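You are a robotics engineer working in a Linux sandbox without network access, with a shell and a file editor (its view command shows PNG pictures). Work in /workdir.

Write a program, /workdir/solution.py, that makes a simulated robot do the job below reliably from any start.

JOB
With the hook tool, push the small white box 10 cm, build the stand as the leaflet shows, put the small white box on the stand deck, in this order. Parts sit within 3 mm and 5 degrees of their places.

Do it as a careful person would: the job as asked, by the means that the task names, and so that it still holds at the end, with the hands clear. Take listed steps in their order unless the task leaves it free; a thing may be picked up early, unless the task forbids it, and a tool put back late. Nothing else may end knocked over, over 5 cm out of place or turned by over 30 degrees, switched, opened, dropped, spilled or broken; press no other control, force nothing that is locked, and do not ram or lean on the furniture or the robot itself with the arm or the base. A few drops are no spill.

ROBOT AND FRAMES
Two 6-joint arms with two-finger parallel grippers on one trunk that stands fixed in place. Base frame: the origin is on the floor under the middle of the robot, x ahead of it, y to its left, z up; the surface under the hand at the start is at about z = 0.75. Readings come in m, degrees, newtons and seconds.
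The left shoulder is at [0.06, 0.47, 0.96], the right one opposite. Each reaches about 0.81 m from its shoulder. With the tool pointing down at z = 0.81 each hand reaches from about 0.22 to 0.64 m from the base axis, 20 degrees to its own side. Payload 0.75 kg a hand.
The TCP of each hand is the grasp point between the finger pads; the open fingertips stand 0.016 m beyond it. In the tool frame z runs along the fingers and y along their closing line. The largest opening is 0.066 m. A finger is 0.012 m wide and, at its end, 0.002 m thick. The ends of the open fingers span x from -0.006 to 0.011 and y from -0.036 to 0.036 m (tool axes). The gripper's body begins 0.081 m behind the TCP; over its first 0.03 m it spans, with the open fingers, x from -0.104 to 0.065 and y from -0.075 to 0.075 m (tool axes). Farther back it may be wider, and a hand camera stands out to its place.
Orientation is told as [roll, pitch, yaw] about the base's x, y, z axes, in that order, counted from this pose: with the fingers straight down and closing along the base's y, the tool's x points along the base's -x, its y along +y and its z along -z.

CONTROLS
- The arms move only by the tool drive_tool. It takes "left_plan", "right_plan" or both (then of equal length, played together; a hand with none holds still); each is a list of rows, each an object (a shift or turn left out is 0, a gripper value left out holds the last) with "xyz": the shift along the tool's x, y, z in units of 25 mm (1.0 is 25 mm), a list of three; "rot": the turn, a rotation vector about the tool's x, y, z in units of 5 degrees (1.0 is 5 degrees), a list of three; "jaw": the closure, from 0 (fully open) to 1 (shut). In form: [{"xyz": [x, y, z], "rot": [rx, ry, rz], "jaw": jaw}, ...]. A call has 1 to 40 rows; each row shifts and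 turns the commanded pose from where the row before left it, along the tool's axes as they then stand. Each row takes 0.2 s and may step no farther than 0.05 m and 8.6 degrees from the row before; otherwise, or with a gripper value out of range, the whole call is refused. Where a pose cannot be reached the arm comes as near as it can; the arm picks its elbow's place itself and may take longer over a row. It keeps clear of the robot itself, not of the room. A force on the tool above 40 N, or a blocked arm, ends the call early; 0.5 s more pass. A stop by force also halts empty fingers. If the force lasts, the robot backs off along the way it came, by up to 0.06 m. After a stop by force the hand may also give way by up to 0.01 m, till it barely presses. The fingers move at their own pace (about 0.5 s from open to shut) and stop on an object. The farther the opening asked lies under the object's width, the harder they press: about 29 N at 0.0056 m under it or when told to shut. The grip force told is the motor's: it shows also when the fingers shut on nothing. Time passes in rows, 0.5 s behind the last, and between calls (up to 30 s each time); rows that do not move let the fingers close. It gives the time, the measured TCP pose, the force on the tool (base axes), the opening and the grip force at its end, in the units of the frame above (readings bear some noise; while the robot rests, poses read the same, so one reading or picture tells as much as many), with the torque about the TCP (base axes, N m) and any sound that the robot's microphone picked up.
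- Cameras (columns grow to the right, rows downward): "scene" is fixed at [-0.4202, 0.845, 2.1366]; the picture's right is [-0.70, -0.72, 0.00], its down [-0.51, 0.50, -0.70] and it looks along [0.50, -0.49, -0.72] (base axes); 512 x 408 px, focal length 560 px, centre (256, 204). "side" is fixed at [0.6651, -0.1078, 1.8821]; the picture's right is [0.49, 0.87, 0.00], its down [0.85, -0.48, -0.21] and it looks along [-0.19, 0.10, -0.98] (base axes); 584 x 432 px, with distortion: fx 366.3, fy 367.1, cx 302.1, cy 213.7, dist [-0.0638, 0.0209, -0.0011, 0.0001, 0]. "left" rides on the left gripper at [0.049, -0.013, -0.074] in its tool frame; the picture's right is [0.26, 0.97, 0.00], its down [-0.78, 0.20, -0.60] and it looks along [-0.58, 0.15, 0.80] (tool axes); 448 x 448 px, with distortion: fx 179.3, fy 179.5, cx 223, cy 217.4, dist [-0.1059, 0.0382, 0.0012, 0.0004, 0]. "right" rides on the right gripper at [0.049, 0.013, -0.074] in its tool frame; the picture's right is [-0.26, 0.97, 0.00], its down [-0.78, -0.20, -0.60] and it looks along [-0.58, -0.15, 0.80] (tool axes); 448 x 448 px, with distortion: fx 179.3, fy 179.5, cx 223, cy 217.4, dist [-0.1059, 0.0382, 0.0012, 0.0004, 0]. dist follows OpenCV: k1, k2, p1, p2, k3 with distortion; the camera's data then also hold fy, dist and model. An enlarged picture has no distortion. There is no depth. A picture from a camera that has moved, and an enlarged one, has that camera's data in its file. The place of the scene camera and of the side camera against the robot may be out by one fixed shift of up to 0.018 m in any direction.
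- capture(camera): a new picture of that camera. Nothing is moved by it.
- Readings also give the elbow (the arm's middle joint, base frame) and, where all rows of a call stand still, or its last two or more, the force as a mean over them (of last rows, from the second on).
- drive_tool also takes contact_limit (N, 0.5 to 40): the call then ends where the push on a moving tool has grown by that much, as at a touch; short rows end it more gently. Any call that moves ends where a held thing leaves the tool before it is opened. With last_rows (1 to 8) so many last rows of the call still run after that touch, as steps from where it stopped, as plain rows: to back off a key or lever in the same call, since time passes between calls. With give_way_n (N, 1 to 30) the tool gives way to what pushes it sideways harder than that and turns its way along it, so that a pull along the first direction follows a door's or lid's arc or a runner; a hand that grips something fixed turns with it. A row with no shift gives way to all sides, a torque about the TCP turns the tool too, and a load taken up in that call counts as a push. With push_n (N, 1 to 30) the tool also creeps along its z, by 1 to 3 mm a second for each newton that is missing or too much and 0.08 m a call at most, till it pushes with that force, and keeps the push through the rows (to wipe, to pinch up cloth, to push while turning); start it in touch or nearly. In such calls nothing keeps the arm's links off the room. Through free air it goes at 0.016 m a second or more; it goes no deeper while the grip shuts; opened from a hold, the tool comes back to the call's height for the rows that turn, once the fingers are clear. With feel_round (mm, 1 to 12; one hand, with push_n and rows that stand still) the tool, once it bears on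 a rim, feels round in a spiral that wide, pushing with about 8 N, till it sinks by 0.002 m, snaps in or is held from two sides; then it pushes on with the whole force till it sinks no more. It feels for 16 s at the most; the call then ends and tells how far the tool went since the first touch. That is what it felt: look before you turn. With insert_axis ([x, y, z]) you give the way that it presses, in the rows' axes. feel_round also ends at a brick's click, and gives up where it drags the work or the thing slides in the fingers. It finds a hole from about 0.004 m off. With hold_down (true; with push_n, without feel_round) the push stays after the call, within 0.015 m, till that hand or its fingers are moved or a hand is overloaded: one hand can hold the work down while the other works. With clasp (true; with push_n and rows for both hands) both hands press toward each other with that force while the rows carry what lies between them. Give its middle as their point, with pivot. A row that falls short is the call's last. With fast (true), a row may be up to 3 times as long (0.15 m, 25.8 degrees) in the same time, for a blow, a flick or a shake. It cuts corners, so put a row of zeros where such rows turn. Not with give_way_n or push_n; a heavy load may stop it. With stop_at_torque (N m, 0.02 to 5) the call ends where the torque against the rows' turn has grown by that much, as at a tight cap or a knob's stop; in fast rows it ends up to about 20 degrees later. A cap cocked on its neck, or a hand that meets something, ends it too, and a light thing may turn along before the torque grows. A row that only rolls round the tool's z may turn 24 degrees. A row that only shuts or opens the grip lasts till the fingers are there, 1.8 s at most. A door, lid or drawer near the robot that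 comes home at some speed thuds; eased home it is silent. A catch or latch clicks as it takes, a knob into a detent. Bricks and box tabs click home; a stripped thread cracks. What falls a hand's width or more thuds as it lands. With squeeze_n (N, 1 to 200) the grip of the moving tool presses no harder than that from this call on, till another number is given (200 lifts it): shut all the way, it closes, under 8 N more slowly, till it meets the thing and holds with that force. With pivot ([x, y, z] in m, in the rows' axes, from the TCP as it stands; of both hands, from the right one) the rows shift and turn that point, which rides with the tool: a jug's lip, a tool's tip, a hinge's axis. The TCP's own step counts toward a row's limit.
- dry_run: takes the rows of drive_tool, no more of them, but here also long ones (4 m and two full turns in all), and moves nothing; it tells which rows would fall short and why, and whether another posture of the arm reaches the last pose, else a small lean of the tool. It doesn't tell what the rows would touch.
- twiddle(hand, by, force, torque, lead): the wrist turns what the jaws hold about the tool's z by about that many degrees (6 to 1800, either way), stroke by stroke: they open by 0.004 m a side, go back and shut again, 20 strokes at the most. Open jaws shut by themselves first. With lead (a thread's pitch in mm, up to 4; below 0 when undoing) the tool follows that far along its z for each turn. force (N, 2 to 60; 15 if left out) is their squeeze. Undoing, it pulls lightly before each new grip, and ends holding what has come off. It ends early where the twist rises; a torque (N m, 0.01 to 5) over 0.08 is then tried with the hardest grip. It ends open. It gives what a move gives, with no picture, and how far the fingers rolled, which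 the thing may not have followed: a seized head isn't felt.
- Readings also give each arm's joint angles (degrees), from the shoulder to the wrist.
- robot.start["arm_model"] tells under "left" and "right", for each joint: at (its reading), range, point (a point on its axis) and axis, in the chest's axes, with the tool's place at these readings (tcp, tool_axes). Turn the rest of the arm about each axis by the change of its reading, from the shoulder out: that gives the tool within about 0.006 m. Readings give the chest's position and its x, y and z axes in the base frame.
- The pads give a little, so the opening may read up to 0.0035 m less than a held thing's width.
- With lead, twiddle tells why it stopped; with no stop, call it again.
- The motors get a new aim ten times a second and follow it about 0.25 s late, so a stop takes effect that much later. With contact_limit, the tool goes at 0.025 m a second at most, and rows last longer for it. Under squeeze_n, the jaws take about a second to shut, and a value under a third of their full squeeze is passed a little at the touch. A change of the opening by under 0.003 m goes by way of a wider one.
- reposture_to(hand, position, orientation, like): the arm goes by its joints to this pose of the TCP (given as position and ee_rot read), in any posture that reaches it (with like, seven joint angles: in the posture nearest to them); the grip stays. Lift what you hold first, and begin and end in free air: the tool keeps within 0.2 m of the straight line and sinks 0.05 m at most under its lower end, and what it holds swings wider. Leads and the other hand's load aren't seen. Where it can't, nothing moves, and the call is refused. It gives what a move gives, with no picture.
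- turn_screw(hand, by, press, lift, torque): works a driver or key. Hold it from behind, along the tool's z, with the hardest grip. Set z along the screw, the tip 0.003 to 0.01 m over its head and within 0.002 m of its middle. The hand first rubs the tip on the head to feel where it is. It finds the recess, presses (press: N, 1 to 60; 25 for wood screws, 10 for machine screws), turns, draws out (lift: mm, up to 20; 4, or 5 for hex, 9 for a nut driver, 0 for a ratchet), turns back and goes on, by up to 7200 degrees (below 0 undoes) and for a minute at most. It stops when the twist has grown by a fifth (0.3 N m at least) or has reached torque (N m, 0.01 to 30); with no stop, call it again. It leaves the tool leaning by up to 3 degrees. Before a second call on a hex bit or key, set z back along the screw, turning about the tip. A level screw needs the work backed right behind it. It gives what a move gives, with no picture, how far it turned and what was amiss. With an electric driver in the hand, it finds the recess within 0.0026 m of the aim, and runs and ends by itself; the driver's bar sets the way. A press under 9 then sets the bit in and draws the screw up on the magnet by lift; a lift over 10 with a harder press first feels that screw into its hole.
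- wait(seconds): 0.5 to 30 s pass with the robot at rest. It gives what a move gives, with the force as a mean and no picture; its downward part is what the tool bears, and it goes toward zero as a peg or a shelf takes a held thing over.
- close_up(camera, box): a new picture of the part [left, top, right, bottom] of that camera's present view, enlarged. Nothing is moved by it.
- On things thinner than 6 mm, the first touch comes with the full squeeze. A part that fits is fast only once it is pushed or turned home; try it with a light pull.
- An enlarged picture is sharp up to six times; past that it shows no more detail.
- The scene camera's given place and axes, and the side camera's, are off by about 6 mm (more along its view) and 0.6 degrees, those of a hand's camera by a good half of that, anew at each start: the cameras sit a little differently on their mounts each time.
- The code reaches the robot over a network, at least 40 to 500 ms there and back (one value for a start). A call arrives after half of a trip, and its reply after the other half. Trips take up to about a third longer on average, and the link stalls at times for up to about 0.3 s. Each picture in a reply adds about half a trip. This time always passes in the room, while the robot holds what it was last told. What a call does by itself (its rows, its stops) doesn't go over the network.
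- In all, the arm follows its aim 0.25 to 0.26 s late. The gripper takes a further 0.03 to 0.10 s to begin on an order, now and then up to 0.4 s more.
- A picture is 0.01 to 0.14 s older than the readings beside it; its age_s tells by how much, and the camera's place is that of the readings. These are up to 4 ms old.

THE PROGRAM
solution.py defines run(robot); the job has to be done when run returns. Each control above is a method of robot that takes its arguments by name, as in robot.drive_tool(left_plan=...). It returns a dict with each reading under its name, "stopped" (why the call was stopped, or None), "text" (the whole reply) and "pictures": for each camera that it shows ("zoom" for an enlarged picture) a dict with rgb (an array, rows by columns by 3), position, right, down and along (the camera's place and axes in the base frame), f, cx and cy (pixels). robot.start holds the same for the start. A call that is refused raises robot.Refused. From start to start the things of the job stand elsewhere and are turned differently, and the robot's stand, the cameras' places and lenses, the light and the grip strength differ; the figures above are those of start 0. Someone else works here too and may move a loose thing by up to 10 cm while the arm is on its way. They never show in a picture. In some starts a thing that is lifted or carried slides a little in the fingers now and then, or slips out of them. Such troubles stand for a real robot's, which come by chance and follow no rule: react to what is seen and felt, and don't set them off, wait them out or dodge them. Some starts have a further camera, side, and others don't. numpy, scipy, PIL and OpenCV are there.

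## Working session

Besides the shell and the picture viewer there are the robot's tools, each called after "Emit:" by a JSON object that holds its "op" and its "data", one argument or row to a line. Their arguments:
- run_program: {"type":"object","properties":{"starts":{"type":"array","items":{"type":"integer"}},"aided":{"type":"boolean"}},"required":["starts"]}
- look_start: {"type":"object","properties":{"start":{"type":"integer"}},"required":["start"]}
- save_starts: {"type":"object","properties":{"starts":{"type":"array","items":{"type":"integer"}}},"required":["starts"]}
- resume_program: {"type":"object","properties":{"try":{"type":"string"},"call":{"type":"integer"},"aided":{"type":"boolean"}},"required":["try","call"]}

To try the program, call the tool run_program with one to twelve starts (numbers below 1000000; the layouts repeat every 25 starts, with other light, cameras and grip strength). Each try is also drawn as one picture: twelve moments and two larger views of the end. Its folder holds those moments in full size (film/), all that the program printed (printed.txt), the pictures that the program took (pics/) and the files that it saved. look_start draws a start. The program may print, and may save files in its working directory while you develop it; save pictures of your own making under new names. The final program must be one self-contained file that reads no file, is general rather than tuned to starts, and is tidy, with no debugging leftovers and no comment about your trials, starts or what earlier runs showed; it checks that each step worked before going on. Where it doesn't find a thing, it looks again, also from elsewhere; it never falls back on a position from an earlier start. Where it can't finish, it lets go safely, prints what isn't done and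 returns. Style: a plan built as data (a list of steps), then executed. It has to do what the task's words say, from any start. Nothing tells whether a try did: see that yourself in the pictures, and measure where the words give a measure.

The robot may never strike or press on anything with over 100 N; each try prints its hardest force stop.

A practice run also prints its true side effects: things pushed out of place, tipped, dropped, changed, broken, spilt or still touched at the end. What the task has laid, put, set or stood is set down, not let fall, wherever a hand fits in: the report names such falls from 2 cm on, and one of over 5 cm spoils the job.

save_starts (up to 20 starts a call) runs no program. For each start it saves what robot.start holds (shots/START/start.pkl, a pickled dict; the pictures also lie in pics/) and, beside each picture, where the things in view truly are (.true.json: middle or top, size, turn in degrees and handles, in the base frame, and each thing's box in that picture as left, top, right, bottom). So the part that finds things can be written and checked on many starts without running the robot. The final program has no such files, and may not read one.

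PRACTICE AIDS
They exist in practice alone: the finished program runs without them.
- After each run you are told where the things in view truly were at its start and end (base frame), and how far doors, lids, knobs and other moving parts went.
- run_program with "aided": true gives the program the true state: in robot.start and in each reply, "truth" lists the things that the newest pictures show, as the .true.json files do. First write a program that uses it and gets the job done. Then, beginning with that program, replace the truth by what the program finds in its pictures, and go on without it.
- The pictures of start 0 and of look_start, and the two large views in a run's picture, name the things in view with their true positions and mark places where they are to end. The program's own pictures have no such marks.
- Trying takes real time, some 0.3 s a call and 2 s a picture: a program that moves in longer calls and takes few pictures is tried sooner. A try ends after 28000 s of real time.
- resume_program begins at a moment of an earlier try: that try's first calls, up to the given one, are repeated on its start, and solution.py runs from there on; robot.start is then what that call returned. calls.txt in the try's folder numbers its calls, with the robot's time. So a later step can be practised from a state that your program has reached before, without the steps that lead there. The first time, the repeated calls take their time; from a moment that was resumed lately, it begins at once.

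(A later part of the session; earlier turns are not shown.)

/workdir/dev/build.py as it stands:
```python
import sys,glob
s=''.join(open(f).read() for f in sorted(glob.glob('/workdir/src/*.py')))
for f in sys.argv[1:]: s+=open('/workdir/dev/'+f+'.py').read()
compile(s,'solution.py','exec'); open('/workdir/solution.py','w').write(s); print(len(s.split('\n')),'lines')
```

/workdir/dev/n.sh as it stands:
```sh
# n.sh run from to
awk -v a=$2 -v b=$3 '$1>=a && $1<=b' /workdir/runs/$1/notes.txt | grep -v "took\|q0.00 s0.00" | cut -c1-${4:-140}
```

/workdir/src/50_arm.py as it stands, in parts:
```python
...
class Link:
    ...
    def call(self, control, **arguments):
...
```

Emit:
{"op": "run_program", "data": {
  "starts": [100,101,102,103]
}}

```text
start 100: the program ran to its end; ended at 1394 s after 616 calls; force stops 0; side effects: none; picture: runs/021_start100/film.png
truly, at the start (base frame, m): hook tool middle [0.719, 0.26, 0.771], turned -87.0 degrees; small white box middle [0.5, 0.175, 0.784], turned -61.0 degrees; stand base middle [0.453, -0.016, 0.764], turned 16.0 degrees; stand deck middle [0.548, -0.272, 0.778], turned 27.0 degrees; stand leg middle [0.468, 0.423, 0.794], turned -85.0 degrees; stand leg middle [0.476, 0.319, 0.794], turned -85.0 degrees; stand leg middle [0.358, 0.414, 0.794], turned -85.0 degrees; stand leg middle [0.366, 0.311, 0.794], turned -85.0 degrees; red marker post middle [0.347, -0.297, 0.787], turned -91.0 degrees; green marker post middle [0.41, -0.167, 0.776], turned -47.0 degrees; blue marker post middle [0.378, -0.51, 0.77], turned -25.0 degrees; stand deck top [0.549, -0.276, 0.77], turned 27.0 degrees; leg tray middle [0.417, 0.367, 0.76], turned -85.0 degrees; deck tray middle [0.421, -0.358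, 0.758], turned -91.0 degrees; table scale tare button middle [0.494, 0.57, 0.769], slid to -0.0 (shut 0.0, open 0.002)
truly, at the end (base frame, m): hook tool middle [0.719, 0.26, 0.771], turned -87.0 degrees; small white box middle [0.357, -0.001, 0.875], turned -156.0 degrees; stand base middle [0.356, 0.002, 0.764], turned 24.0 degrees; stand deck middle [0.355, 0.002, 0.849], turned 24.0 degrees; stand leg middle [0.324, -0.054, 0.802], turned 114.0 degrees; stand leg middle [0.293, 0.015, 0.802], turned -137.0 degrees; stand leg middle [0.419, -0.012, 0.802], turned 118.0 degrees; stand leg middle [0.388, 0.058, 0.802], turned 164.0 degrees; red marker post middle [0.267, 0.017, 0.874], turned 54.0 degrees; green marker post middle [0.403, 0.077, 0.868], turned -89.0 degrees; blue marker post middle [0.443, -0.014, 0.862], turned 143.0 degrees; stand deck top [0.357, -0.002, 0.841], turned 24.0 degrees; leg tray middle [0.417, 0.367, 0.76], turned -85.0 degrees; deck tray middle [0.421, -0.358, 0.758], turned -91.0 degrees; table scale tare button middle [0.494, 0.57, 0.769], slid to -0.0 (shut 0.0, open 0.002); table scale middle [0.58, 0.625, 0.759], turned -90.0 degrees
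truly, parts that move: table scale tare button slides from 0 (shut) to 2 (open) mm: -0 at the start, -0 to -0 on the way, -0 at the end; test lamp switch turns from -7 (shut) to 7 (open) degrees: 7 at the start, 7 to 7 on the way, 7 at the end
Done.

start 101: the program ran to its end; ended at 1170 s after 613 calls; force stops 0; side effects: none; picture: runs/021_start101/film.png
truly, at the start (base frame, m): hook tool middle [0.721, 0.298, 0.771], turned -82.0 degrees; small white box middle [0.453, 0.19, 0.784], turned 93.0 degrees; stand base middle [0.483, -0.102, 0.764], turned -169.0 degrees; stand deck middle [0.446, -0.384, 0.782], turned 10.0 degrees; stand leg middle [0.459, 0.444, 0.794], turned -113.0 degrees; stand leg middle [0.418, 0.348, 0.794], turned -113.0 degrees; stand leg middle [0.358, 0.487, 0.794], turned -113.0 degrees; stand leg middle [0.317, 0.392, 0.794], turned -113.0 degrees; red marker post middle [0.284, -0.284, 0.787], turned -96.0 degrees; green marker post middle [0.216, -0.098, 0.776], turned 77.0 degrees; blue marker post middle [0.284, -0.173, 0.77], turned -171.0 degrees; stand deck top [0.446, -0.388, 0.774], turned 10.0 degrees; leg tray middle [0.388, 0.418, 0.76], turned -113.0 degrees; deck tray middle [0.353, -0.351, 0.758], turned -96.0 degrees
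truly, at the end (base frame, m): hook tool middle [0.719, 0.299, 0.771], turned -82.0 degrees; small white box middle [0.35, -0.01, 0.875], turned 8.0 degrees; stand base middle [0.35, -0.014, 0.764], turned -171.0 degrees; stand deck middle [0.35, -0.014, 0.849], turned -172.0 degrees; stand leg middle [0.292, 0.015, 0.802], turned 121.0 degrees; stand leg middle [0.407, -0.044, 0.802], turned 91.0 degrees; stand leg middle [0.395, 0.031, 0.802], turned -105.0 degrees; stand leg middle [0.304, -0.06, 0.802], turned 61.0 degrees; red marker post middle [0.43, -0.053, 0.874], turned 168.0 degrees; green marker post middle [0.284, -0.075, 0.868], turned -49.0 degrees; blue marker post middle [0.269, 0.024, 0.862], turned 64.0 degrees; stand deck top [0.349, -0.01, 0.841], turned -172.0 degrees; leg tray middle [0.388, 0.418, 0.76], turned -113.0 degrees; deck tray middle [0.353, -0.351, 0.758], turned -96.0 degrees; table scale tare button middle [0.444, 0.62, 0.769], slid to -0.0 (shut 0.0, open 0.002); table scale middle [0.53, 0.675, 0.759], turned -90.0 degrees
truly, parts that move: table scale tare button slides from 0 (shut) to 2 (open) mm: -0 at the start, -0 to -0 on the way, -0 at the end; test lamp switch turns from -7 (shut) to 7 (open) degrees: 7 at the start, 7 to 7 on the way, 7 at the end
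Done.

start 102: the program ran to its end; ended at 1491 s after 740 calls; force stops 7, the hardest at 40 N; side effects: none; picture: runs/021_start102/film.png
truly, at the start (base frame, m): hook tool middle [0.683, 0.312, 0.771], turned -84.0 degrees; small white box middle [0.705, 0.267, 0.784], turned -101.0 degrees; stand base middle [0.446, -0.104, 0.764], turned -56.0 degrees; stand deck middle [0.463, -0.345, 0.782], turned -30.0 degrees; stand leg middle [0.408, 0.468, 0.794], turned -83.0 degrees; stand leg middle [0.419, 0.365, 0.794], turned -83.0 degrees; stand leg middle [0.298, 0.456, 0.794], turned -83.0 degrees; stand leg middle [0.31, 0.352, 0.794], turned -83.0 degrees; red marker post middle [0.285, -0.286, 0.787], turned -84.0 degrees; green marker post middle [0.313, -0.092, 0.776], turned 10.0 degrees; blue marker post middle [0.29, -0.346, 0.774], turned -6.0 degrees; stand deck top [0.46, -0.349, 0.774], turned -30.0 degrees; deck tray middle [0.365, -0.339, 0.758], turned -84.0 degrees; leg tray middle [0.359, 0.41, 0.76], turned -83.0 degrees; box stand leaflet middle [0.728, -0.261, 0.883], turned -98.0 degrees
truly, at the end (base frame, m): hook tool middle [0.685, 0.313, 0.771], turned -83.0 degrees; small white box middle [0.37, 0.002, 0.875], turned 171.0 degrees; stand base middle [0.366, -0.002, 0.764], turned -10.0 degrees; stand deck middle [0.367, -0.002, 0.849], turned 170.0 degrees; stand leg middle [0.411, -0.049, 0.802], turned 102.0 degrees; stand leg middle [0.424, 0.026, 0.802], turned 144.0 degrees; stand leg middle [0.322, 0.044, 0.802], turned -2.0 degrees; stand leg middle [0.309, -0.031, 0.802], turned 87.0 degrees; red marker post middle [0.43, -0.065, 0.874], turned -167.0 degrees; green marker post middle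 [0.285, -0.038, 0.868], turned 96.0 degrees; blue marker post middle [0.303, 0.06, 0.862], turned -179.0 degrees; stand deck top [0.367, 0.002, 0.841], turned 170.0 degrees; leg tray middle [0.359, 0.41, 0.76], turned -83.0 degrees; deck tray middle [0.365, -0.339, 0.758], turned -84.0 degrees; table scale tare button middle [0.444, 0.62, 0.769], slid to -0.0 (shut 0.0, open 0.002); table scale middle [0.53, 0.675, 0.759], turned -90.0 degrees
truly, parts that move: table scale tare button slides from 0 (shut) to 2 (open) mm: -0 at the start, -0 to -0 on the way, -0 at the end; test lamp switch turns from -7 (shut) to 7 (open) degrees: 7 at the start, 7 to 7 on the way, 7 at the end
Trying to put the hook back: the left arm was stopped (stopped in row 2 (left hand): the force on the tool passed its limit at 40 N (the readings are from after the stop); the commanded pose is now the measured one).
Trying to put the hook back: the left arm was stopped (stopped (left hand): the force on the tool passed its limit at 40 N (the readings are from after the stop); the commanded pose is now the measured one).
Done.

start 103: the program ran to its end; ended at 2200 s after 932 calls; force stops 0; side effects: white box was dropped, not set down; picture: runs/021_start103/film.png
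truly, at the start (base frame, m): hook tool middle [0.828, 0.224, 0.771], turned -80.0 degrees; small white box middle [0.554, 0.174, 0.784], turned 46.0 degrees; stand base middle [0.497, -0.034, 0.764], turned 61.0 degrees; stand deck middle [0.577, -0.356, 0.78], turned 129.0 degrees; stand leg middle [0.53, 0.477, 0.794], turned -79.0 degrees; stand leg middle [0.549, 0.375, 0.794], turned -79.0 degrees; stand leg middle [0.422, 0.457, 0.794], turned -79.0 degrees; stand leg middle [0.441, 0.354, 0.794], turned -79.0 degrees; red marker post middle [0.381, -0.267, 0.787], turned -86.0 degrees; green marker post middle [0.414, -0.172, 0.776], turned 179.0 degrees; blue marker post middle [0.451, -0.489, 0.77], turned -102.0 degrees; stand deck top [0.579, -0.353, 0.771], turned 129.0 degrees; deck tray middle [0.461, -0.322, 0.758], turned -86.0 degrees; leg tray middle [0.485, 0.416, 0.76], turned -79.0 degrees
truly, at the end (base frame, m): hook tool middle [0.826, 0.222, 0.771], turned -56.0 degrees; small white box middle [0.366, -0.003, 0.875], turned -152.0 degrees; stand base middle [0.393, -0.015, 0.764], turned 21.0 degrees; stand deck middle [0.393, -0.016, 0.849], turned -160.0 degrees; stand leg middle [0.428, 0.039, 0.802], turned -135.0 degrees; stand leg middle [0.331, 0.002, 0.802], turned -135.0 degrees; stand leg middle [0.455, -0.033, 0.802], turned 113.0 degrees; stand leg middle [0.357, -0.069, 0.802], turned -14.0 degrees; red marker post middle [0.479, -0.037, 0.874], turned 38.0 degrees; green marker post middle [0.34, -0.088, 0.868], turned -177.0 degrees; blue marker post middle [0.306, 0.006, 0.862], turned 176.0 degrees; stand deck top [0.391, -0.012, 0.841], turned -160.0 degrees; leg tray middle [0.485, 0.416, 0.76], turned -79.0 degrees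; deck tray middle [0.461, -0.322, 0.758], turned -86.0 degrees; table scale tare button middle [0.544, 0.62, 0.769], slid to -0.0 (shut 0.0, open 0.002)
truly, parts that move: table scale tare button slides from 0 (shut) to 2 (open) mm: -0 at the start, -0 to -0 on the way, -0 at the end; test lamp switch turns from -7 (shut) to 7 (open) degrees: 7 at the start, 7 to 7 on the way, 7 at the end
Trying to put the box on the deck: the left arm was stopped (stopped in row 18 (left hand): the held thing left the tool; the commanded pose is now the measured one).
Trying to put the box on the deck: the left arm was stopped (stopped in row 11 (left hand): the held thing left the tool; the commanded pose is now the measured one).
Trying to put the box on the deck: the box has left the fingers.
Trying to put the box on the deck: the box is nowhere to be seen.
Trying to put the box on the deck: the box is nowhere to be seen.
Trying to put the box on the deck: the box is nowhere to be seen.
Not done: put the box on the deck; put the hook back
```

View /workdir/runs/021_start103/film.png

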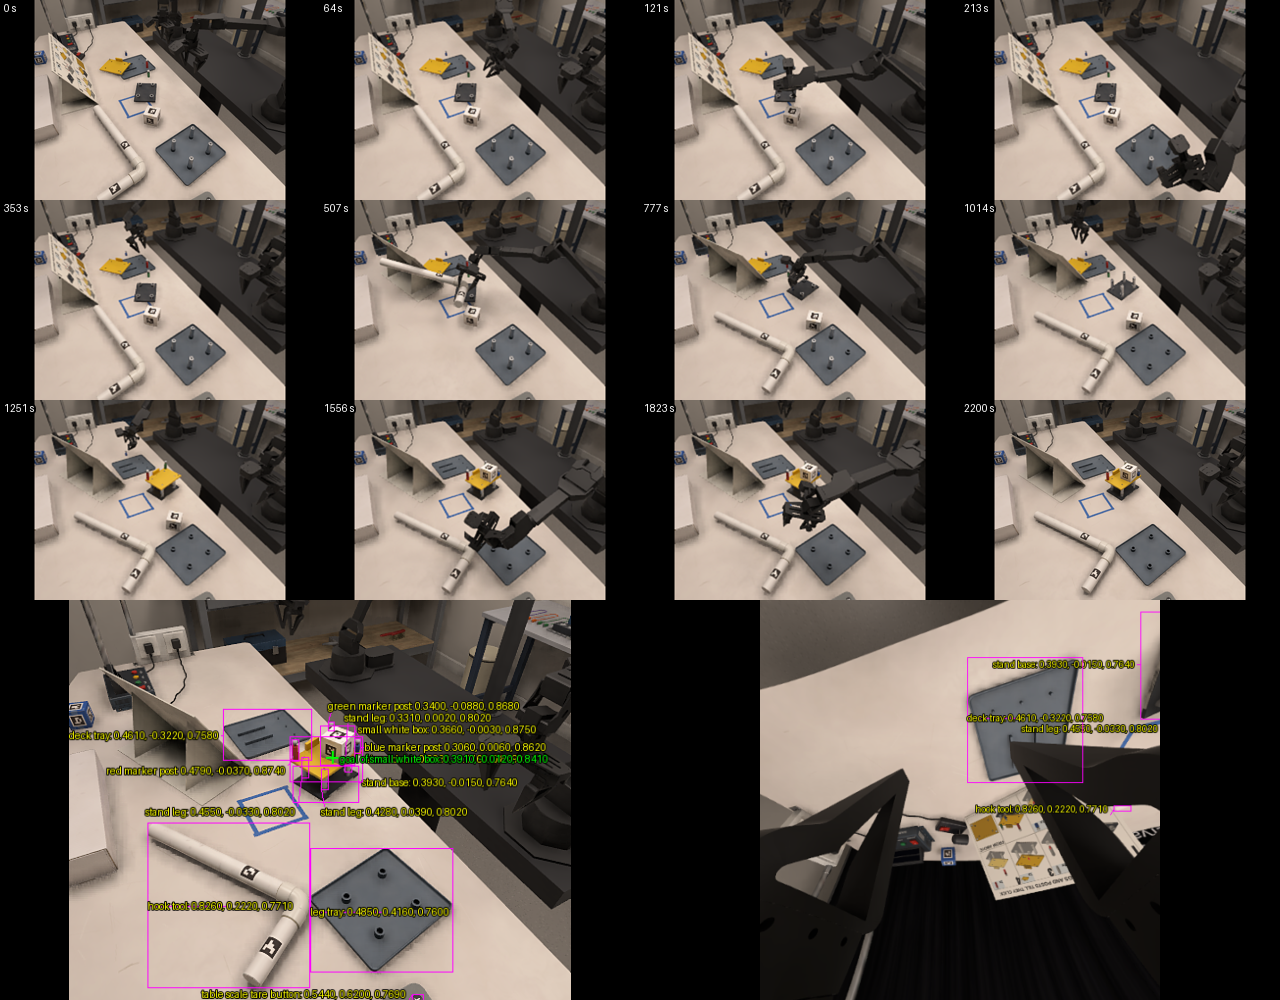

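```bash
cd /workdir; cp solution.py bak/solution_021.py; ls runs/021_start103; ls runs/021_start103/pics | grep png | wc -l; grep -n "left the tool" runs/021_start103/calls.txt | cut -c1-300; sed -n 560,700p runs/021_start103/calls.txt | cut -c1-200
```

```text
calls.txt
film
film.png
pics
printed.txt
solution.py
229
560 1228.5 s wait
561 1229.5 s reposture_to
562 1230.8 s wait
563 1233.0 s drive_tool
564 1235.1 s drive_tool
565 1236.5 s drive_tool
566 1238.0 s drive_tool
567 1240.3 s drive_tool
568 1243.4 s drive_tool
569 1244.8 s drive_tool
570 1245.1 s close_up
571 1245.7 s close_up
572 1251.0 s drive_tool
573 1252.0 s reposture_to
574 1252.3 s close_up
575 1254.7 s drive_tool
576 1261.6 s drive_tool
577 1262.6 s reposture_to
578 1263.0 s close_up
579 1264.6 s drive_tool
580 1267.5 s drive_tool
581 1268.5 s reposture_to
582 1269.9 s wait
583 1270.9 s reposture_to
584 1272.2 s wait
585 1274.2 s drive_tool
586 1277.3 s drive_tool
587 1277.6 s close_up
588 1287.2 s drive_tool
589 1290.1 s drive_tool
590 1291.0 s reposture_to
591 1291.4 s close_up
592 1292.4 s close_up
593 1295.3 s drive_tool
594 1297.6 s drive_tool
595 1298.6 s reposture_to
596 1299.9 s wait
597 1300.2 s close_up
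598 1300.9 s close_up
599 1302.7 s reposture_to
600 1304.0 s wait
601 1305.1 s reposture_to
602 1306.4 s wait
603 1308.6 s drive_tool
604 1310.6 s drive_tool
605 1312.1 s drive_tool
606 1313.6 s drive_tool
607 1315.5 s drive_tool
608 1318.5 s drive_tool
609 1320.0 s drive_tool
610 1320.3 s close_up
611 1320.9 s close_up
612 1324.9 s drive_tool
613 1326.0 s reposture_to
614 1326.3 s close_up
615 1333.5 s drive_tool
616 1334.5 s reposture_to
617 1338.5 s drive_tool
618 1339.6 s reposture_to
619 1340.0 s close_up
620 1340.8 s close_up
621 1342.5 s drive_tool
622 1347.1 s drive_tool
623 1348.1 s reposture_to
624 1348.5 s close_up
625 1350.7 s drive_tool
626 1353.5 s drive_tool
627 1354.7 s reposture_to
628 1356.0 s wait
629 1357.1 s reposture_to
630 1358.4 s wait
631 1360.5 s drive_tool
632 1363.5 s drive_tool
633 1363.8 s close_up
634 1371.0 s drive_tool
635 1372.1 s reposture_to
636 1373.9 s drive_tool
637 1376.5 s drive_tool
638 1379.6 s drive_tool
639 1380.9 s drive_tool
640 1383.8 s drive_tool
641 1384.8 s reposture_to
642 1385.1 s close_up
643 1390.1 s drive_tool
644 1391.1 s reposture_to
645 1391.5 s close_up
646 1392.1 s close_up
647 1392.9 s close_up
648 1394.5 s drive_tool
649 1399.3 s drive_tool
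650 1400.3 s reposture_to
651 1400.6 s close_up
652 1402.9 s drive_tool
653 1405.7 s drive_tool
654 1406.7 s reposture_to
655 1408.1 s wait
656 1409.3 s reposture_to
657 1410.7 s wait
658 1412.8 s drive_tool
659 1416.1 s drive_tool
660 1417.2 s reposture_to
661 1418.8 s drive_tool
662 1421.5 s drive_tool
663 1424.7 s drive_tool
664 1425.9 s drive_tool
665 1428.2 s drive_tool
666 1429.2 s reposture_to
667 1429.5 s close_up
668 1435.6 s drive_tool
669 1436.6 s reposture_to
670 1437.1 s close_up
671 1437.9 s close_up
672 1438.9 s close_up
673 1440.5 s drive_tool
674 1446.0 s drive_tool
675 1447.0 s reposture_to
676 1447.4 s close_up
677 1449.9 s drive_tool
678 1452.7 s drive_tool
679 1453.8 s reposture_to
680 1455.1 s wait
681 1456.2 s reposture_to
682 1457.6 s wait
683 1459.7 s drive_tool
684 1462.7 s drive_tool
685 1463.0 s close_up
686 1472.9 s drive_tool
687 1474.0 s reposture_to
688 1476.7 s drive_tool
689 1477.7 s reposture_to
690 1479.4 s drive_tool
691 1482.1 s drive_tool
692 1485.1 s drive_tool
693 1486.4 s drive_tool
694 1489.2 s drive_tool
695 1490.2 s reposture_to
696 1490.5 s close_up
697 1496.4 s drive_tool
698 1497.4 s reposture_to
699 1497.8 s close_up
700 1506.3 s drive_tool
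```

```bash
cd /workdir; ls runs/021_start103/film; cat dev/v.py; grep -c close_up runs/021_start103/calls.txt; awk '/close_up/{n++; if($1>=615 && $1<=700) print n, $1}' runs/021_start103/calls.txt | tr '\n' ';'; ls runs/021_start103/pics | head -12
```

```text
00_0s.png
01_64s.png
02_121s.png
03_213s.png
04_353s.png
05_507s.png
06_777s.png
07_1014s.png
08_1251s.png
09_1556s.png
10_1823s.png
11_2200s.png
import sys; sys.path.insert(0,'/workdir/dev')
from lib import *
r=Run(sys.argv[1]); I=[int(a) for a in sys.argv[2:]]
sheet([r.view(i,.8) for i in I],4 if len(I)>6 or len(I)==4 else 3)
225
148 619;149 620;150 624;151 633;152 642;153 645;154 646;155 647;156 651;157 667;158 670;159 671;160 672;161 676;162 685;163 696;164 699;000_left.json
000_left.png
000_right.json
000_right.png
000_scene.json
000_scene.png
000_side.json
000_side.png
010_zoom.json
010_zoom.png
014_zoom.json
014_zoom.png
```

```bash
cd /workdir; cat > dev/p.py <<'E'
"""python dev/p.py run call... -> /tmp/a.png (raw pictures of a run)"""
import sys,cv2,glob,numpy as np
d='/workdir/runs/'+sys.argv[1]; ims=[]
for a in sys.argv[2:]:
    f=glob.glob(d+('/film/%s_*.png'%a[1:] if a[0]=='f' else '/pics/%03d_*.png'%int(a)))[0]
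    im=cv2.imread(f); im=cv2.resize(im,(int(440*im.shape[1]/im.shape[0]),440)); cv2.putText(im,a,(5,20),0,.7,(0,0,255),2); ims.append(im)
n=3 if len(ims)!=4 and len(ims)<10 else 4 if len(ims)>4 else 2
n=min(n,len(ims))
while len(ims)%n: ims.append(0*ims[0])
cv2.imwrite('/tmp/a.png',np.vstack([np.hstack(ims[i:i+n]) for i in range(0,len(ims),n)]))
E
python dev/p.py 021_start103 624 633 645 651 670 676 685 696 699; cp /tmp/a.png /tmp/b.png; python dev/p.py 021_start103 f04 f05
```

```text
Traceback (most recent call last):
  File "/workdir/dev/p.py", line 5, in <module>
    f=glob.glob(d+('/film/%s_*.png'%a[1:] if a[0]=='f' else '/pics/%03d_*.png'%int(a)))[0]
      ~~~~~~~~~~~~~~~~~~~~~~~~~~~~~~~~~~~~~~~~~~~~~~~~~~~~~~~~~~~~~~~~~~~~~~~~~~~~~~~~~^^^
IndexError: list index out of range
```

View /tmp/b.png

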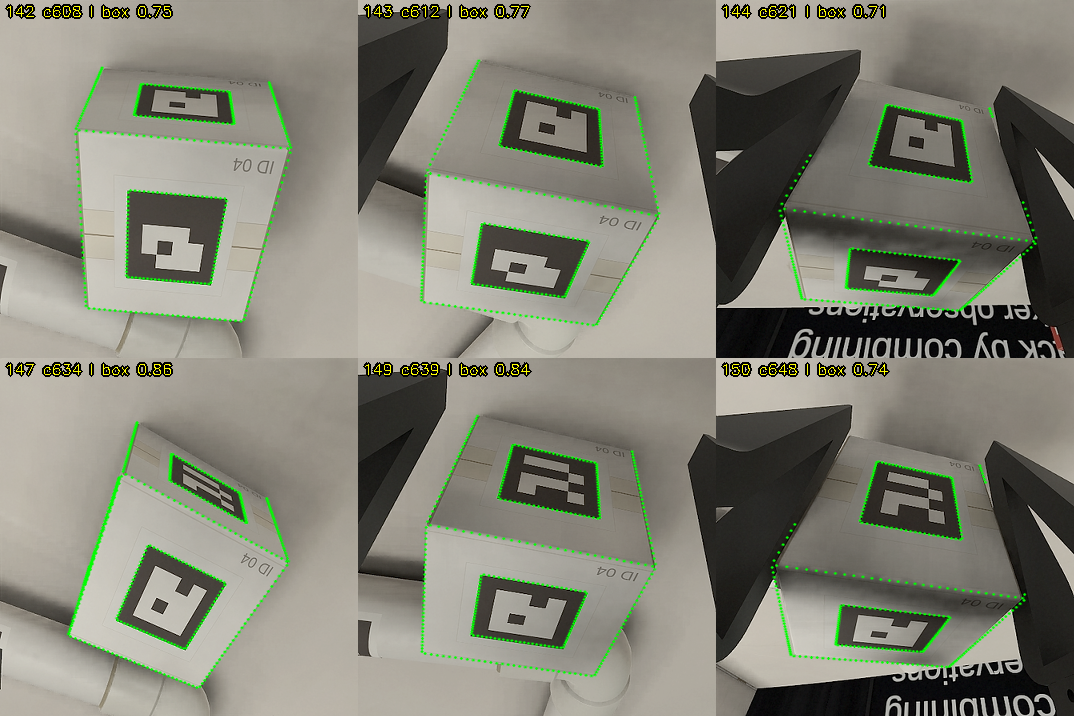

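View /tmp/a.png

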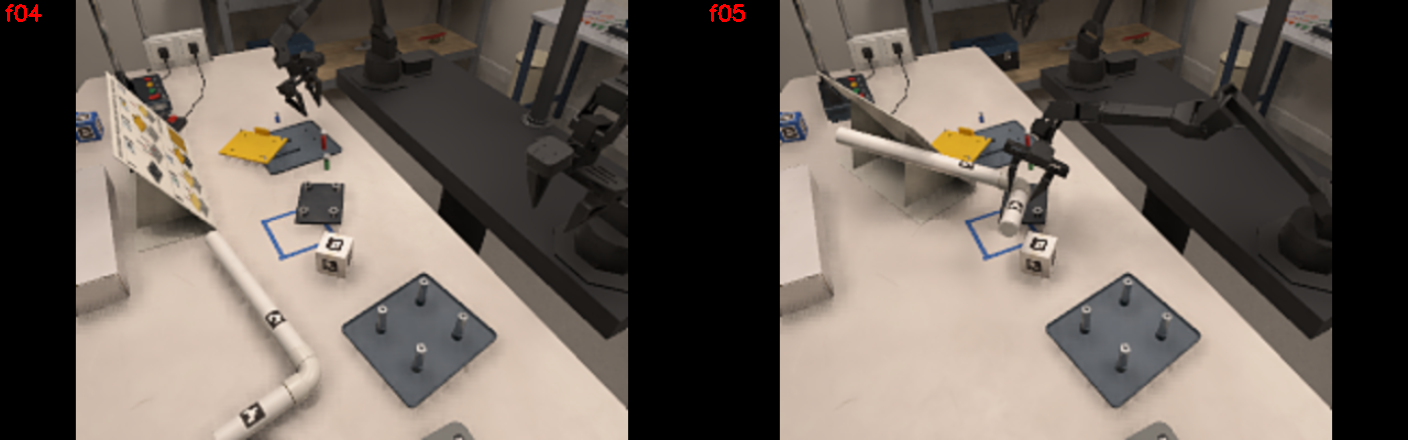

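```bash
cd /workdir; pkill -f fuzzall; pkill xargs; pkill -f dev/fuzz.py; wc -l /tmp/z1; grep -v " ok " /tmp/z1 | tail -n +5 | cut -c1-420; cp /tmp/z1 bak/fuzz_z1.txt; ls runs/021_start103/pics/*.png | sed -n 148,172p | xargs -n1 basename | tr '\n' ' '; cat dev/tail.py dev/full.py; python dev/build.py tail full
```

```text
100 /tmp/z1
170 FAILED press leg 4 into the base 51s rows 988 hook:l46/5>7 base:l117/24>22 leg:l0/30>24 leg:l1/25>26 leg:l1/25>31 leg:l1/25 [SLIP leg.]>30 [no hand can reach the leg.]
143 FAILED press the blue post on its pin 1274s rows 2097 hook:l3/8>16 base:l75/26>21 gree:l0/20>17 blue:r6/29>29 base:r59/25>22 blue:r7/26>17 leg:l0/29>25 leg:l1/25>27 leg:l1/24>30 leg:l1/25>25 deck:r7/23>29 red :r1/25>35 gree:r0/13>27 [no grip takes the blue post to its place.]
180 FAILED push the box with the hook 10s rows 153 [there is no free way to push the box.]
197 FAILED put the hook back 45s rows 1902 hook:l36/18>8 base:l84/13>16 leg:l0/31>21 leg:l0/30>24 leg:l0/29>24 leg:l1/25>29 deck:r7/32>30 red :r1/25>36 gree:r0/29>26 blue:r0/23>23 box:l0/9>26 [no hand can reach the hook.]
651_zoom.png 664_zoom.png 665_zoom.png 668_zoom.png 673_zoom.png 674_zoom.png 678_zoom.png 687_zoom.png 696_zoom.png 700_zoom.png 701_zoom.png 702_zoom.png 706_zoom.png 722_zoom.png 725_zoom.png 726_zoom.png 727_zoom.png 731_zoom.png 740_zoom.png 752_zoom.png 755_zoom.png 758_zoom.png 763_zoom.png 766_zoom.png 771_zoom.png 

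# ---- development logging
import pickle as _pk, time as _time, base64 as _b64, traceback as _tb
np.set_printoptions(linewidth=200,suppress=True,formatter={'float':lambda v:'%.1f'%v})
LOG={'calls':[],'pics':[],'fits':[],'states':{}}; B=[None]; TR={}
_call=Link.call
def _truth(r):
    for t in r.get('truth') or []:
        if 'centre' in t:
            if t['name']=='stand leg':
                L=TR.setdefault('legs',[]); L[:]=[l for l in L if length(np.array(l['centre'])-t['centre'])>.02]+[t]
            else: TR[t['name']]=t
def call(self,control,**kw):
    r=_call(self,control,**kw); _truth(r)
    e=dict(name=control,kw=kw,r={k:v for k,v in r.items() if k!='pictures'})
    if B[0]: e['arms']={a.side:dict(aim=a.aim,rising=a.lean,offsets=a.offsets,tool=a.tool) for a in B[0].arms}
    LOG['calls'].append(e)
    if r.get('stopped'): print('  STOP',len(LOG['calls']),r['stopped'])
    for l in r['text'].split('\n'):
        if any(w in l.lower() for w in('sound','heard','click','thud','out of reach','went')): print('  TEXT',len(LOG['calls']),l[:200])
    return r
Link.call=call
_picture=Arm.picture
def picture(self,points):
    p=_picture(self,points); p.index=len(LOG['pics'])
    LOG['pics'].append(dict(n=len(LOG['calls']),side=self.side,camera=p.camera,f=p.focus,c=p.middle+.5,tool=self.tool,opening=self.opening,points=np.mean(points,0),truth=self.link.readings.get('truth')))
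    return p
Arm.picture=picture
_fit=fit
def fit(shape,guess,doubt,pictures,*a,**k):
    r=_fit(shape,guess,doubt,pictures,*a,**k)
    name=next((t.name for t in B[0].things if t.shape is shape),'?')
    LOG['fits'].append(dict(name=name,pics=[p.index for p in pictures],guess=guess,pose=r.pose,quality=r.quality))
    return r
_init=Bench.__init__
def init(self,robot):
    _init(self,robot); B[0]=self; _truth(robot.start); LOG['start']={k:v for k,v in robot.start.items() if k!='pictures'}
Bench.__init__=init
def N(): return len(LOG['calls'])
def show(T): return '%s %s'%(T[:3,3]*1e3,Rotation.from_matrix(T[:3,:3]).as_euler('xyz',True))
def save_log(): _pk.dump(LOG,open('log.pkl','wb')); print('calls',N(),'pics',len(LOG['pics']),'clock',B[0].link.readings['clock'],'cpu %.0f'%_time.process_time())

def note(s): LOG.setdefault('notes',[]).append('%d %s'%(N(),s))
def tr_of(t):
    key={'base':'stand base','box':'small white box','hook':'hook tool','deck':'stand deck','leaflet':'box stand leaflet'}.get(t.name,t.name.replace(' post',' marker post'))
    C=[c for c in B[0].link.readings.get('truth') or [] if 'centre' in c and c['name'].endswith(key)]
    if not C or not t.known: return ''
    m=place(t.pose,(.2085,.0835,0)) if t.name=='hook' else t.middle
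    c=min(C,key=lambda c:length(m-c['centre'])); return 'err%s y%d t%d'%((m-c['centre'])*1e3,c['yaw'],c['tilt'])
SIX=np.array([1e3]*3+[1/DEG]*3)
_see_hold=see_hold
def see_hold(b,a):
    h=a.hold; n=len(LOG['fits']); r=_see_hold(b,a)
    note('p%d hold %s %s q%.2f w%.1f %s %s'%(len(LOG['pics'])-1,a.side[0],a.load.name,max(f['quality'] for f in LOG['fits'][n:]),a.opening*1e3,untwist(pose(-PAD)@a.hold@inverse(h)@pose(PAD))*SIX,tr_of(a.load))); return r
_seen=Thing.seen; LAST=[None]
def seen(self,*a,**k):
    LAST[0]=r=_seen(self,*a,**k); return r
Thing.seen=seen
_sight=Bench.sight
def sight(self,a,t,guess=None):
    g=t.pose if guess is None else guess; r=_sight(self,a,t,guess); f=LAST[0]
    note('p%d sight %s %s q%.2f s%.2f %s at %s d%s %s'%(len(LOG['pics'])-1,a.side[0],t.name,f.quality,f.shown,'ok' if r else 'NO',show(f.pose),(f.pose-g)[:3,3]*1e3,tr_of(t) if r else '')); return r
Bench.sight=sight
_seek=Bench.seek
def seek(self,t,spot,used):
    r=_seek(self,t,spot,used); note('p%d seek %s at %s: %d'%(len(LOG['pics'])-1,t.name,spot[:2]*1e3,len(r))); return r
Bench.seek=seek
_take=take
def take(b,a,t,g,tool):
    note('take %s %s%d leeway %.0f'%(t.name,a.side[0],(list(t.grips)+list(t.knobs)).index(g),a.leeway(tool)/DEG)); _take(b,a,t,g,tool); note('took w%.1f'%(a.opening*1e3))
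_release=release
def release(a):
    note('release %s at %s w%.1f'%(a.load.name,show(a.tool@a.hold),a.opening*1e3)); _release(a)
_settle=Arm.settle
def settle(self,goal,*a):
    n=N()
    try: _settle(self,goal,*a)
    finally: note('settle %d nudges, miss %s'%((N()-n)//2,untwist(inverse(self.tool)@goal)*SIX))
Arm.settle=settle
_press=Arm.press
def press(self,goal,force,point):
    _press(self,goal,force,point); note('press %g dz %.1f clicked %s'%(force,(self.tool-goal)[2,3]*1e3,self.link.clicked))
Arm.press=press
_sits=sits
def sits(t,home,play):
    r=_sits(t,home,play); m=cover(t.shape,t.local)-cover(t.shape,home); note('sits %s %s dz %.1f xy %.1f'%(t.name,r,abs(m[:,2]).max()*1e3,length(m[:,:2]).max()*1e3)); return r
_adjust=adjust
def adjust(b,s):
    r=_adjust(b,s); note('adjust %d misfit %.2f'%(len(s),r)); return r
_print=print
def print(*a):
    s=' '.join(map(str,a)); note(s)
    if s.startswith(('Trying','Not done','Done','  STOP','calls','pushed','##')): _print(N(),s[:200])
_attempt=attempt
def attempt(b,words,*a):
    note('== %s (%.0f s)'%(words,b.link.readings['clock']))
    LOG['states'][N()]=dict(words=words,origin=b.push_origin,arms=[(x.offsets,x.mount,x.nominal_mount,x.aim,x.lean,x.hold,x.load and b.things.index(x.load),x.load and (list(x.load.grips)+list(x.load.knobs)).index(x.grip)) for x in b.arms],things=[(t.local,b.things.index(t.support) if t.support else None,t.home) for t in b.things])
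    r=_attempt(b,words,*a)
    if a[0] is push_box: print('pushed %.1f'%(length(pushed(b))*1e3))
    return r
_run=run
def run(robot):
    try: _run(robot)
    except Exception: _tb.print_exc()
    finally: save_log(); open('notes.txt','w').write('\n'.join(LOG.get('notes',[]))+'\n')
1988 lines
```

Emit:
{"op": "run_program", "data": {
  "starts": [102,103],
  "aided": true
}}

```text
start 102: the program ran to its end; ended at 725 s after 295 calls; force stops 1, the hardest at 40 N; side effects: none; picture: runs/022_start102/film.png
truly, at the start (base frame, m): hook tool middle [0.683, 0.312, 0.771], turned -84.0 degrees; small white box middle [0.705, 0.267, 0.784], turned -101.0 degrees; stand base middle [0.446, -0.104, 0.764], turned -56.0 degrees; stand deck middle [0.463, -0.345, 0.782], turned -30.0 degrees; stand leg middle [0.408, 0.468, 0.794], turned -83.0 degrees; stand leg middle [0.419, 0.365, 0.794], turned -83.0 degrees; stand leg middle [0.298, 0.456, 0.794], turned -83.0 degrees; stand leg middle [0.31, 0.352, 0.794], turned -83.0 degrees; red marker post middle [0.285, -0.286, 0.787], turned -84.0 degrees; green marker post middle [0.313, -0.092, 0.776], turned 10.0 degrees; blue marker post middle [0.29, -0.346, 0.774], turned -6.0 degrees; stand deck top [0.46, -0.349, 0.774], turned -30.0 degrees; deck tray middle [0.365, -0.339, 0.758], turned -84.0 degrees; leg tray middle [0.359, 0.41, 0.76], turned -83.0 degrees; box stand leaflet middle [0.728, -0.261, 0.883], turned -98.0 degrees
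truly, at the end (base frame, m): hook tool middle [0.652, 0.437, 0.771], turned 169.0 degrees; small white box middle [0.6, 0.285, 0.784], turned -101.0 degrees; stand base middle [0.348, -0.014, 0.764], turned -40.0 degrees; stand deck middle [0.463, -0.345, 0.782], turned -30.0 degrees; stand leg middle [0.408, 0.468, 0.794], turned -83.0 degrees; stand leg middle [0.331, -0.058, 0.8], turned 103.0 degrees; stand leg middle [0.298, 0.456, 0.794], turned -83.0 degrees; stand leg middle [0.31, 0.352, 0.794], turned -83.0 degrees; red marker post middle [0.285, -0.286, 0.787], turned -84.0 degrees; green marker post middle [0.407, 0.11, 0.776], turned -34.0 degrees; blue marker post middle [0.29, -0.346, 0.774], turned -6.0 degrees; stand deck top [0.46, -0.349, 0.774], turned -30.0 degrees; leg tray middle [0.359, 0.41, 0.76], turned -83.0 degrees; deck tray middle [0.365, -0.339, 0.758], turned -84.0 degrees; table scale tare button middle [0.444, 0.62, 0.769], slid to -0.0 (shut 0.0, open 0.002); table scale middle [0.53, 0.675, 0.759], turned -90.0 degrees
truly, parts that move: table scale tare button slides from 0 (shut) to 2 (open) mm: -0 at the start, -0 to -0 on the way, -0 at the end; test lamp switch turns from -7 (shut) to 7 (open) degrees: 7 at the start, 7 to 7 on the way, 7 at the end
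163 pushed 106.9
220 Trying to draw the base within reach: the base isn't seen where it was.
246   STOP 246 stopped in row 13 (right hand): the force on the tool passed its limit at 40 N (the readings are from after the stop); the commanded pose is now the measured one
247 Trying to draw the base within reach: the right arm was stopped (stopped in row 13 (right hand): the force on the tool passed its limit at 40 N (the readings are from after the stop); the commanded po
280 Trying to press leg 1 into the base: the right arm has no free way.
281 Trying to press leg 1 into the base: the right arm has no free way.
282 Trying to press leg 1 into the base: the right arm has no free way.
283 Trying to press leg 1 into the base: the right arm has no free way.
284 Trying to press leg 1 into the base: the right arm has no free way.
285 Trying to press leg 1 into the base: the right arm has no free way.
295 Not done: press leg 1 into the base; press leg 2 into the base; press leg 3 into the base; press leg 4 into the base; put the deck on the legs; press the red post on its pin; press the green post on i
295 calls 295 pics 68 clock 725.1 cpu 131

start 103: the program ran to its end; ended at 1769 s after 788 calls; force stops 0; side effects: none; picture: runs/022_start103/film.png
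truly, at the start (base frame, m): hook tool middle [0.828, 0.224, 0.771], turned -80.0 degrees; small white box middle [0.554, 0.174, 0.784], turned 46.0 degrees; stand base middle [0.497, -0.034, 0.764], turned 61.0 degrees; stand deck middle [0.577, -0.356, 0.78], turned 129.0 degrees; stand leg middle [0.53, 0.477, 0.794], turned -79.0 degrees; stand leg middle [0.549, 0.375, 0.794], turned -79.0 degrees; stand leg middle [0.422, 0.457, 0.794], turned -79.0 degrees; stand leg middle [0.441, 0.354, 0.794], turned -79.0 degrees; red marker post middle [0.381, -0.267, 0.787], turned -86.0 degrees; green marker post middle [0.414, -0.172, 0.776], turned 179.0 degrees; blue marker post middle [0.451, -0.489, 0.77], turned -102.0 degrees; stand deck top [0.579, -0.353, 0.771], turned 129.0 degrees; deck tray middle [0.461, -0.322, 0.758], turned -86.0 degrees; leg tray middle [0.485, 0.416, 0.76], turned -79.0 degrees
truly, at the end (base frame, m): hook tool middle [0.84, 0.226, 0.771], turned -78.0 degrees; small white box middle [0.39, -0.012, 0.875], turned 20.0 degrees; stand base middle [0.39, -0.015, 0.764], turned 20.0 degrees; stand deck middle [0.39, -0.015, 0.849], turned -161.0 degrees; stand leg middle [0.426, 0.038, 0.802], turned -133.0 degrees; stand leg middle [0.328, 0.003, 0.802], turned -115.0 degrees; stand leg middle [0.452, -0.033, 0.802], turned 104.0 degrees; stand leg middle [0.354, -0.069, 0.802], turned 18.0 degrees; red marker post middle [0.476, -0.038, 0.874], turned -166.0 degrees; green marker post middle [0.337, -0.087, 0.868], turned -178.0 degrees; blue marker post middle [0.304, 0.007, 0.862], turned 174.0 degrees; stand deck top [0.389, -0.012, 0.841], turned -161.0 degrees; deck tray middle [0.444, -0.334, 0.758], turned -81.0 degrees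; leg tray middle [0.485, 0.416, 0.76], turned -79.0 degrees; table scale tare button middle [0.544, 0.62, 0.769], slid to -0.0 (shut 0.0, open 0.002)
truly, parts that move: table scale tare button slides from 0 (shut) to 2 (open) mm: -0 at the start, -0 to -0 on the way, -0 at the end; test lamp switch turns from -7 (shut) to 7 (open) degrees: 7 at the start, 7 to 7 on the way, 7 at the end
203 Trying to push the box with the hook: the left hand doesn't get to its place.
213 Trying to push the box with the hook: it isn't clear how the hook is held.
215   STOP 215 stopped in row 20 (left hand): the held thing left the tool; the commanded pose is now the measured one
224 Trying to push the box with the hook: the hook has left the fingers.
286 pushed 112.0
788 Done.
788 calls 788 pics 190 clock 1769.0 cpu 258
```

```bash
cd /workdir; bash dev/n.sh 022_start102 100 295 190
```

```text
102 p30 seek deck at [480.0 -300.0]: 1
105 p31 sight r deck q0.81 s1.00 ok at [465.4 -341.7 766.2] [-3.7 5.4 -29.0] d[-0.3 0.7 0.7] err[4.2 3.5 0.1] y-30 t6
108 p32 seek tray at [380.0 -380.0]: 1
111 p33 sight r tray q0.97 s0.73 ok at [369.5 -336.1 749.6] [0.0 0.2 96.6] d[-0.4 1.0 -0.6] err[4.5 2.9 -3.4] y-84 t0
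114 p34 seek red post at [320.0 -240.0]: 2
117 p35 sight r red post q0.91 s0.87 ok at [288.4 -285.0 752.1] [-0.4 0.3 0.1] d[2.3 -5.3 2.9] err[3.6 1.3 -1.9] y-84 t0
120 p36 seek green post at [320.0 -240.0]: 2
123 p37 sight r green post q0.88 s1.00 ok at [312.3 -88.7 745.7] [-0.5 -0.6 -0.1] d[-1.9 -4.9 -2.2] err[-0.9 3.5 -3.8] y10 t0
126 p38 seek blue post at [320.0 -240.0]: 2
129 p39 sight r blue post q0.97 s0.82 ok at [293.9 -344.6 752.3] [-1.1 -1.2 -0.3] d[1.4 0.5 1.3] err[3.4 1.8 -1.2] y-6 t0
129 == push the box with the hook (312 s)
134 p40 sight l box q0.76 s1.00 ok at [703.1 273.6 750.0] [-0.2 -0.1 80.0] d[0.5 -0.5 0.1] err[-2.1 6.6 0.0] y-101 t0
137 p41 sight l hook q0.86 s1.00 ok at [569.7 513.8 780.1] [-1.5 1.4 -82.7] d[-1.1 -0.8 1.6] err[-3.9 5.7 2.0] y-84 t1
137 take hook l46 leeway 15
141 p42 sight l hook q0.92 s0.41 ok at [571.3 514.1 775.4] [-0.8 0.5 -83.0] d[1.6 0.3 -4.7] err[-3.4 5.3 1.2] y-84 t1
145 settle 1 nudges, miss [-0.7 -0.7 -1.4 0.1 -0.1 0.0]
148 p43 hold l hook q0.75 w39.2 [0.7 -0.2 -1.0 0.6 0.2 -0.5] err[-2.6 4.1 2.7] y-84 t1
151 p44 hold l hook q0.73 w39.2 [0.0 -0.0 0.1 0.9 0.1 -0.3] err[-4.2 5.5 5.0] y169 t16
152 p45 sight l box q0.75 s0.68 ok at [704.0 272.8 750.9] [-0.2 -0.2 80.0] d[0.9 -0.8 0.9] err[-1.2 5.7 0.9] y-101 t0
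157 settle 2 nudges, miss [0.7 -1.2 0.3 0.4 -0.0 0.2]
160 settle 1 nudges, miss [-0.5 -0.4 -1.9 -0.1 -0.7 -0.1]
163 p46 sight l box q0.83 s0.60 ok at [598.5 290.2 750.4] [-0.2 -0.1 79.8] d[-0.1 -1.2 -0.6] err[-1.7 5.1 0.4] y-101 t0
163 pushed 106.9
163 == lay the hook down (407 s)
166 p47 hold l hook q0.79 w39.2 [-0.5 0.1 0.5 0.3 -0.2 -0.1] err[-6.1 6.2 5.1] y169 t2
169 settle 1 nudges, miss [0.1 -0.5 1.1 0.1 -0.2 -0.0]
170 release hook at [866.4 488.0 779.8] [-0.8 1.6 169.6] w39.2
176 p48 sight l hook q0.89 s0.90 ok at [866.9 487.3 774.8] [-0.3 0.5 169.7] d[0.5 -0.7 -5.0] err[-5.1 5.5 1.6] y169 t1
176 == draw the base within reach (433 s)
181 p49 sight r base q0.87 s1.00 ok at [447.5 -102.0 749.9] [0.0 0.0 125.2] d[0.0 -0.4 -0.1] err[1.5 2.0 1.4] y-56 t0
184 p50 sight r green post q0.90 s1.00 ok at [314.3 -89.4 747.9] [-0.6 -0.2 -0.1] d[1.9 -0.7 2.2] err[1.2 2.9 -1.6] y10 t0
184 take green post l0 leeway 18
190 p51 sight l green post q0.92 s1.00 ok at [314.8 -91.0 749.4] [0.2 0.3 -0.1] d[0.5 -1.6 1.6] err[1.9 0.9 -0.1] y10 t0
198 settle 3 nudges, miss [-0.3 -0.3 -0.8 0.2 0.1 -0.3]
201 p52 hold l green post q0.78 w14.5 [0.1 0.0 -0.5 0.3 0.2 -0.0] err[1.8 1.3 -0.3] y10 t0
204 p53 hold l green post q0.68 w14.5 [0.1 0.0 -0.0 -0.0 0.1 0.0] err[-0.2 2.4 0.2] y-35 t1
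207 settle 1 nudges, miss [-0.0 -0.6 -0.7 0.2 0.0 -0.4]
208 release green post at [406.5 112.7 750.0] [0.2 -1.4 -45.1] w14.5
214 p54 sight l green post q0.90 s1.00 ok at [406.2 111.9 749.0] [0.4 0.3 -45.0] d[-0.2 -0.8 -0.9] err[-0.8 1.7 -0.5] y-34 t0
214 take base r153 leeway 16
220 Trying to draw the base within reach: the base isn't seen where it was.
223 p56 sight r base q0.05 s1.00 NO at [439.9 -103.4 750.0] [0.0 0.0 123.7] d[-7.6 -1.3 0.1] 
226 p57 sight r base q0.05 s1.00 NO at [449.0 -108.9 749.9] [0.0 0.0 125.3] d[1.5 -6.9 -0.0] 
229 p58 seek base at [447.5 -102.0]: 1
232 p59 sight r base q0.91 s1.00 ok at [392.2 -115.6 750.4] [0.1 0.0 129.3] d[-0.1 -0.1 0.9] err[2.2 1.5 1.9] y-52 t0
232 take base r147 leeway 25
236 p60 sight r base q0.91 s0.90 ok at [392.1 -115.6 750.4] [0.2 0.0 129.3] d[-0.1 -0.1 -0.0] err[2.2 1.4 1.9] y-52 t0
242 settle 2 nudges, miss [0.0 0.9 -0.6 -0.2 0.1 0.1]
246   STOP 246 stopped in row 13 (right hand): the force on the tool passed its limit at 40 N (the readings are from after the stop); the commanded pose is now the measured one
247 Trying to draw the base within reach: the right arm was stopped (stopped in row 13 (right hand): the force on the tool passed its limit at 40 N (the readings are from after the stop); th
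247 release base at [337.0 -14.1 751.3] [0.7 1.6 128.5] w21.3
250 == press leg 1 into the base (596 s)
255 p61 sight l leg q0.87 s0.87 ok at [415.7 368.1 757.6] [0.1 0.2 0.1] d[-0.8 -2.8 0.9] err[-3.2 3.1 1.7] y-83 t0
255 take leg l0 leeway 25
259 p62 sight l leg q0.85 s0.82 ok at [417.1 365.7 756.7] [-2.1 -1.2 0.1] d[1.4 -2.5 -0.8] err[-2.7 2.0 0.8] y-83 t0
267 settle 3 nudges, miss [0.1 0.5 0.2 -0.2 0.1 0.1]
270 p63 hold l leg q0.77 w16.5 [-0.5 -0.0 -0.9 0.5 -1.9 -0.0] err[-3.2 2.0 0.9] y-84 t1
273 p64 hold l leg q0.83 w16.5 [0.1 0.0 0.0 -0.1 -0.0 0.0] err[1.3 1.8 0.8] y105 t2
274 p65 sight l base q0.14 s0.50 NO at [340.9 -15.3 751.3] [0.7 1.6 131.9] d[3.9 -1.2 -0.0] 
277 p66 sight r base q0.27 s0.99 NO at [336.7 -13.6 751.3] [0.7 1.6 129.7] d[-0.2 0.6 -0.1] 
280 p67 sight r base q0.28 s1.00 NO at [337.4 -14.1 751.3] [0.6 1.5 129.3] d[0.5 0.1 -0.0] 
280 Trying to press leg 1 into the base: the right arm has no free way.
281 Trying to press leg 1 into the base: the right arm has no free way.
282 Trying to press leg 1 into the base: the right arm has no free way.
283 Trying to press leg 1 into the base: the right arm has no free way.
284 Trying to press leg 1 into the base: the right arm has no free way.
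285 Trying to press leg 1 into the base: the right arm has no free way.
286 == let go (689 s)
288 release leg at [331.2 -55.8 766.9] [-1.0 -0.1 -170.6] w16.5
295 Not done: press leg 1 into the base; press leg 2 into the base; press leg 3 into the base; press leg 4 into the base; put the deck on the legs; press the red post on its pin; press the g
295 calls 295 pics 68 clock 725.1 cpu 131
```

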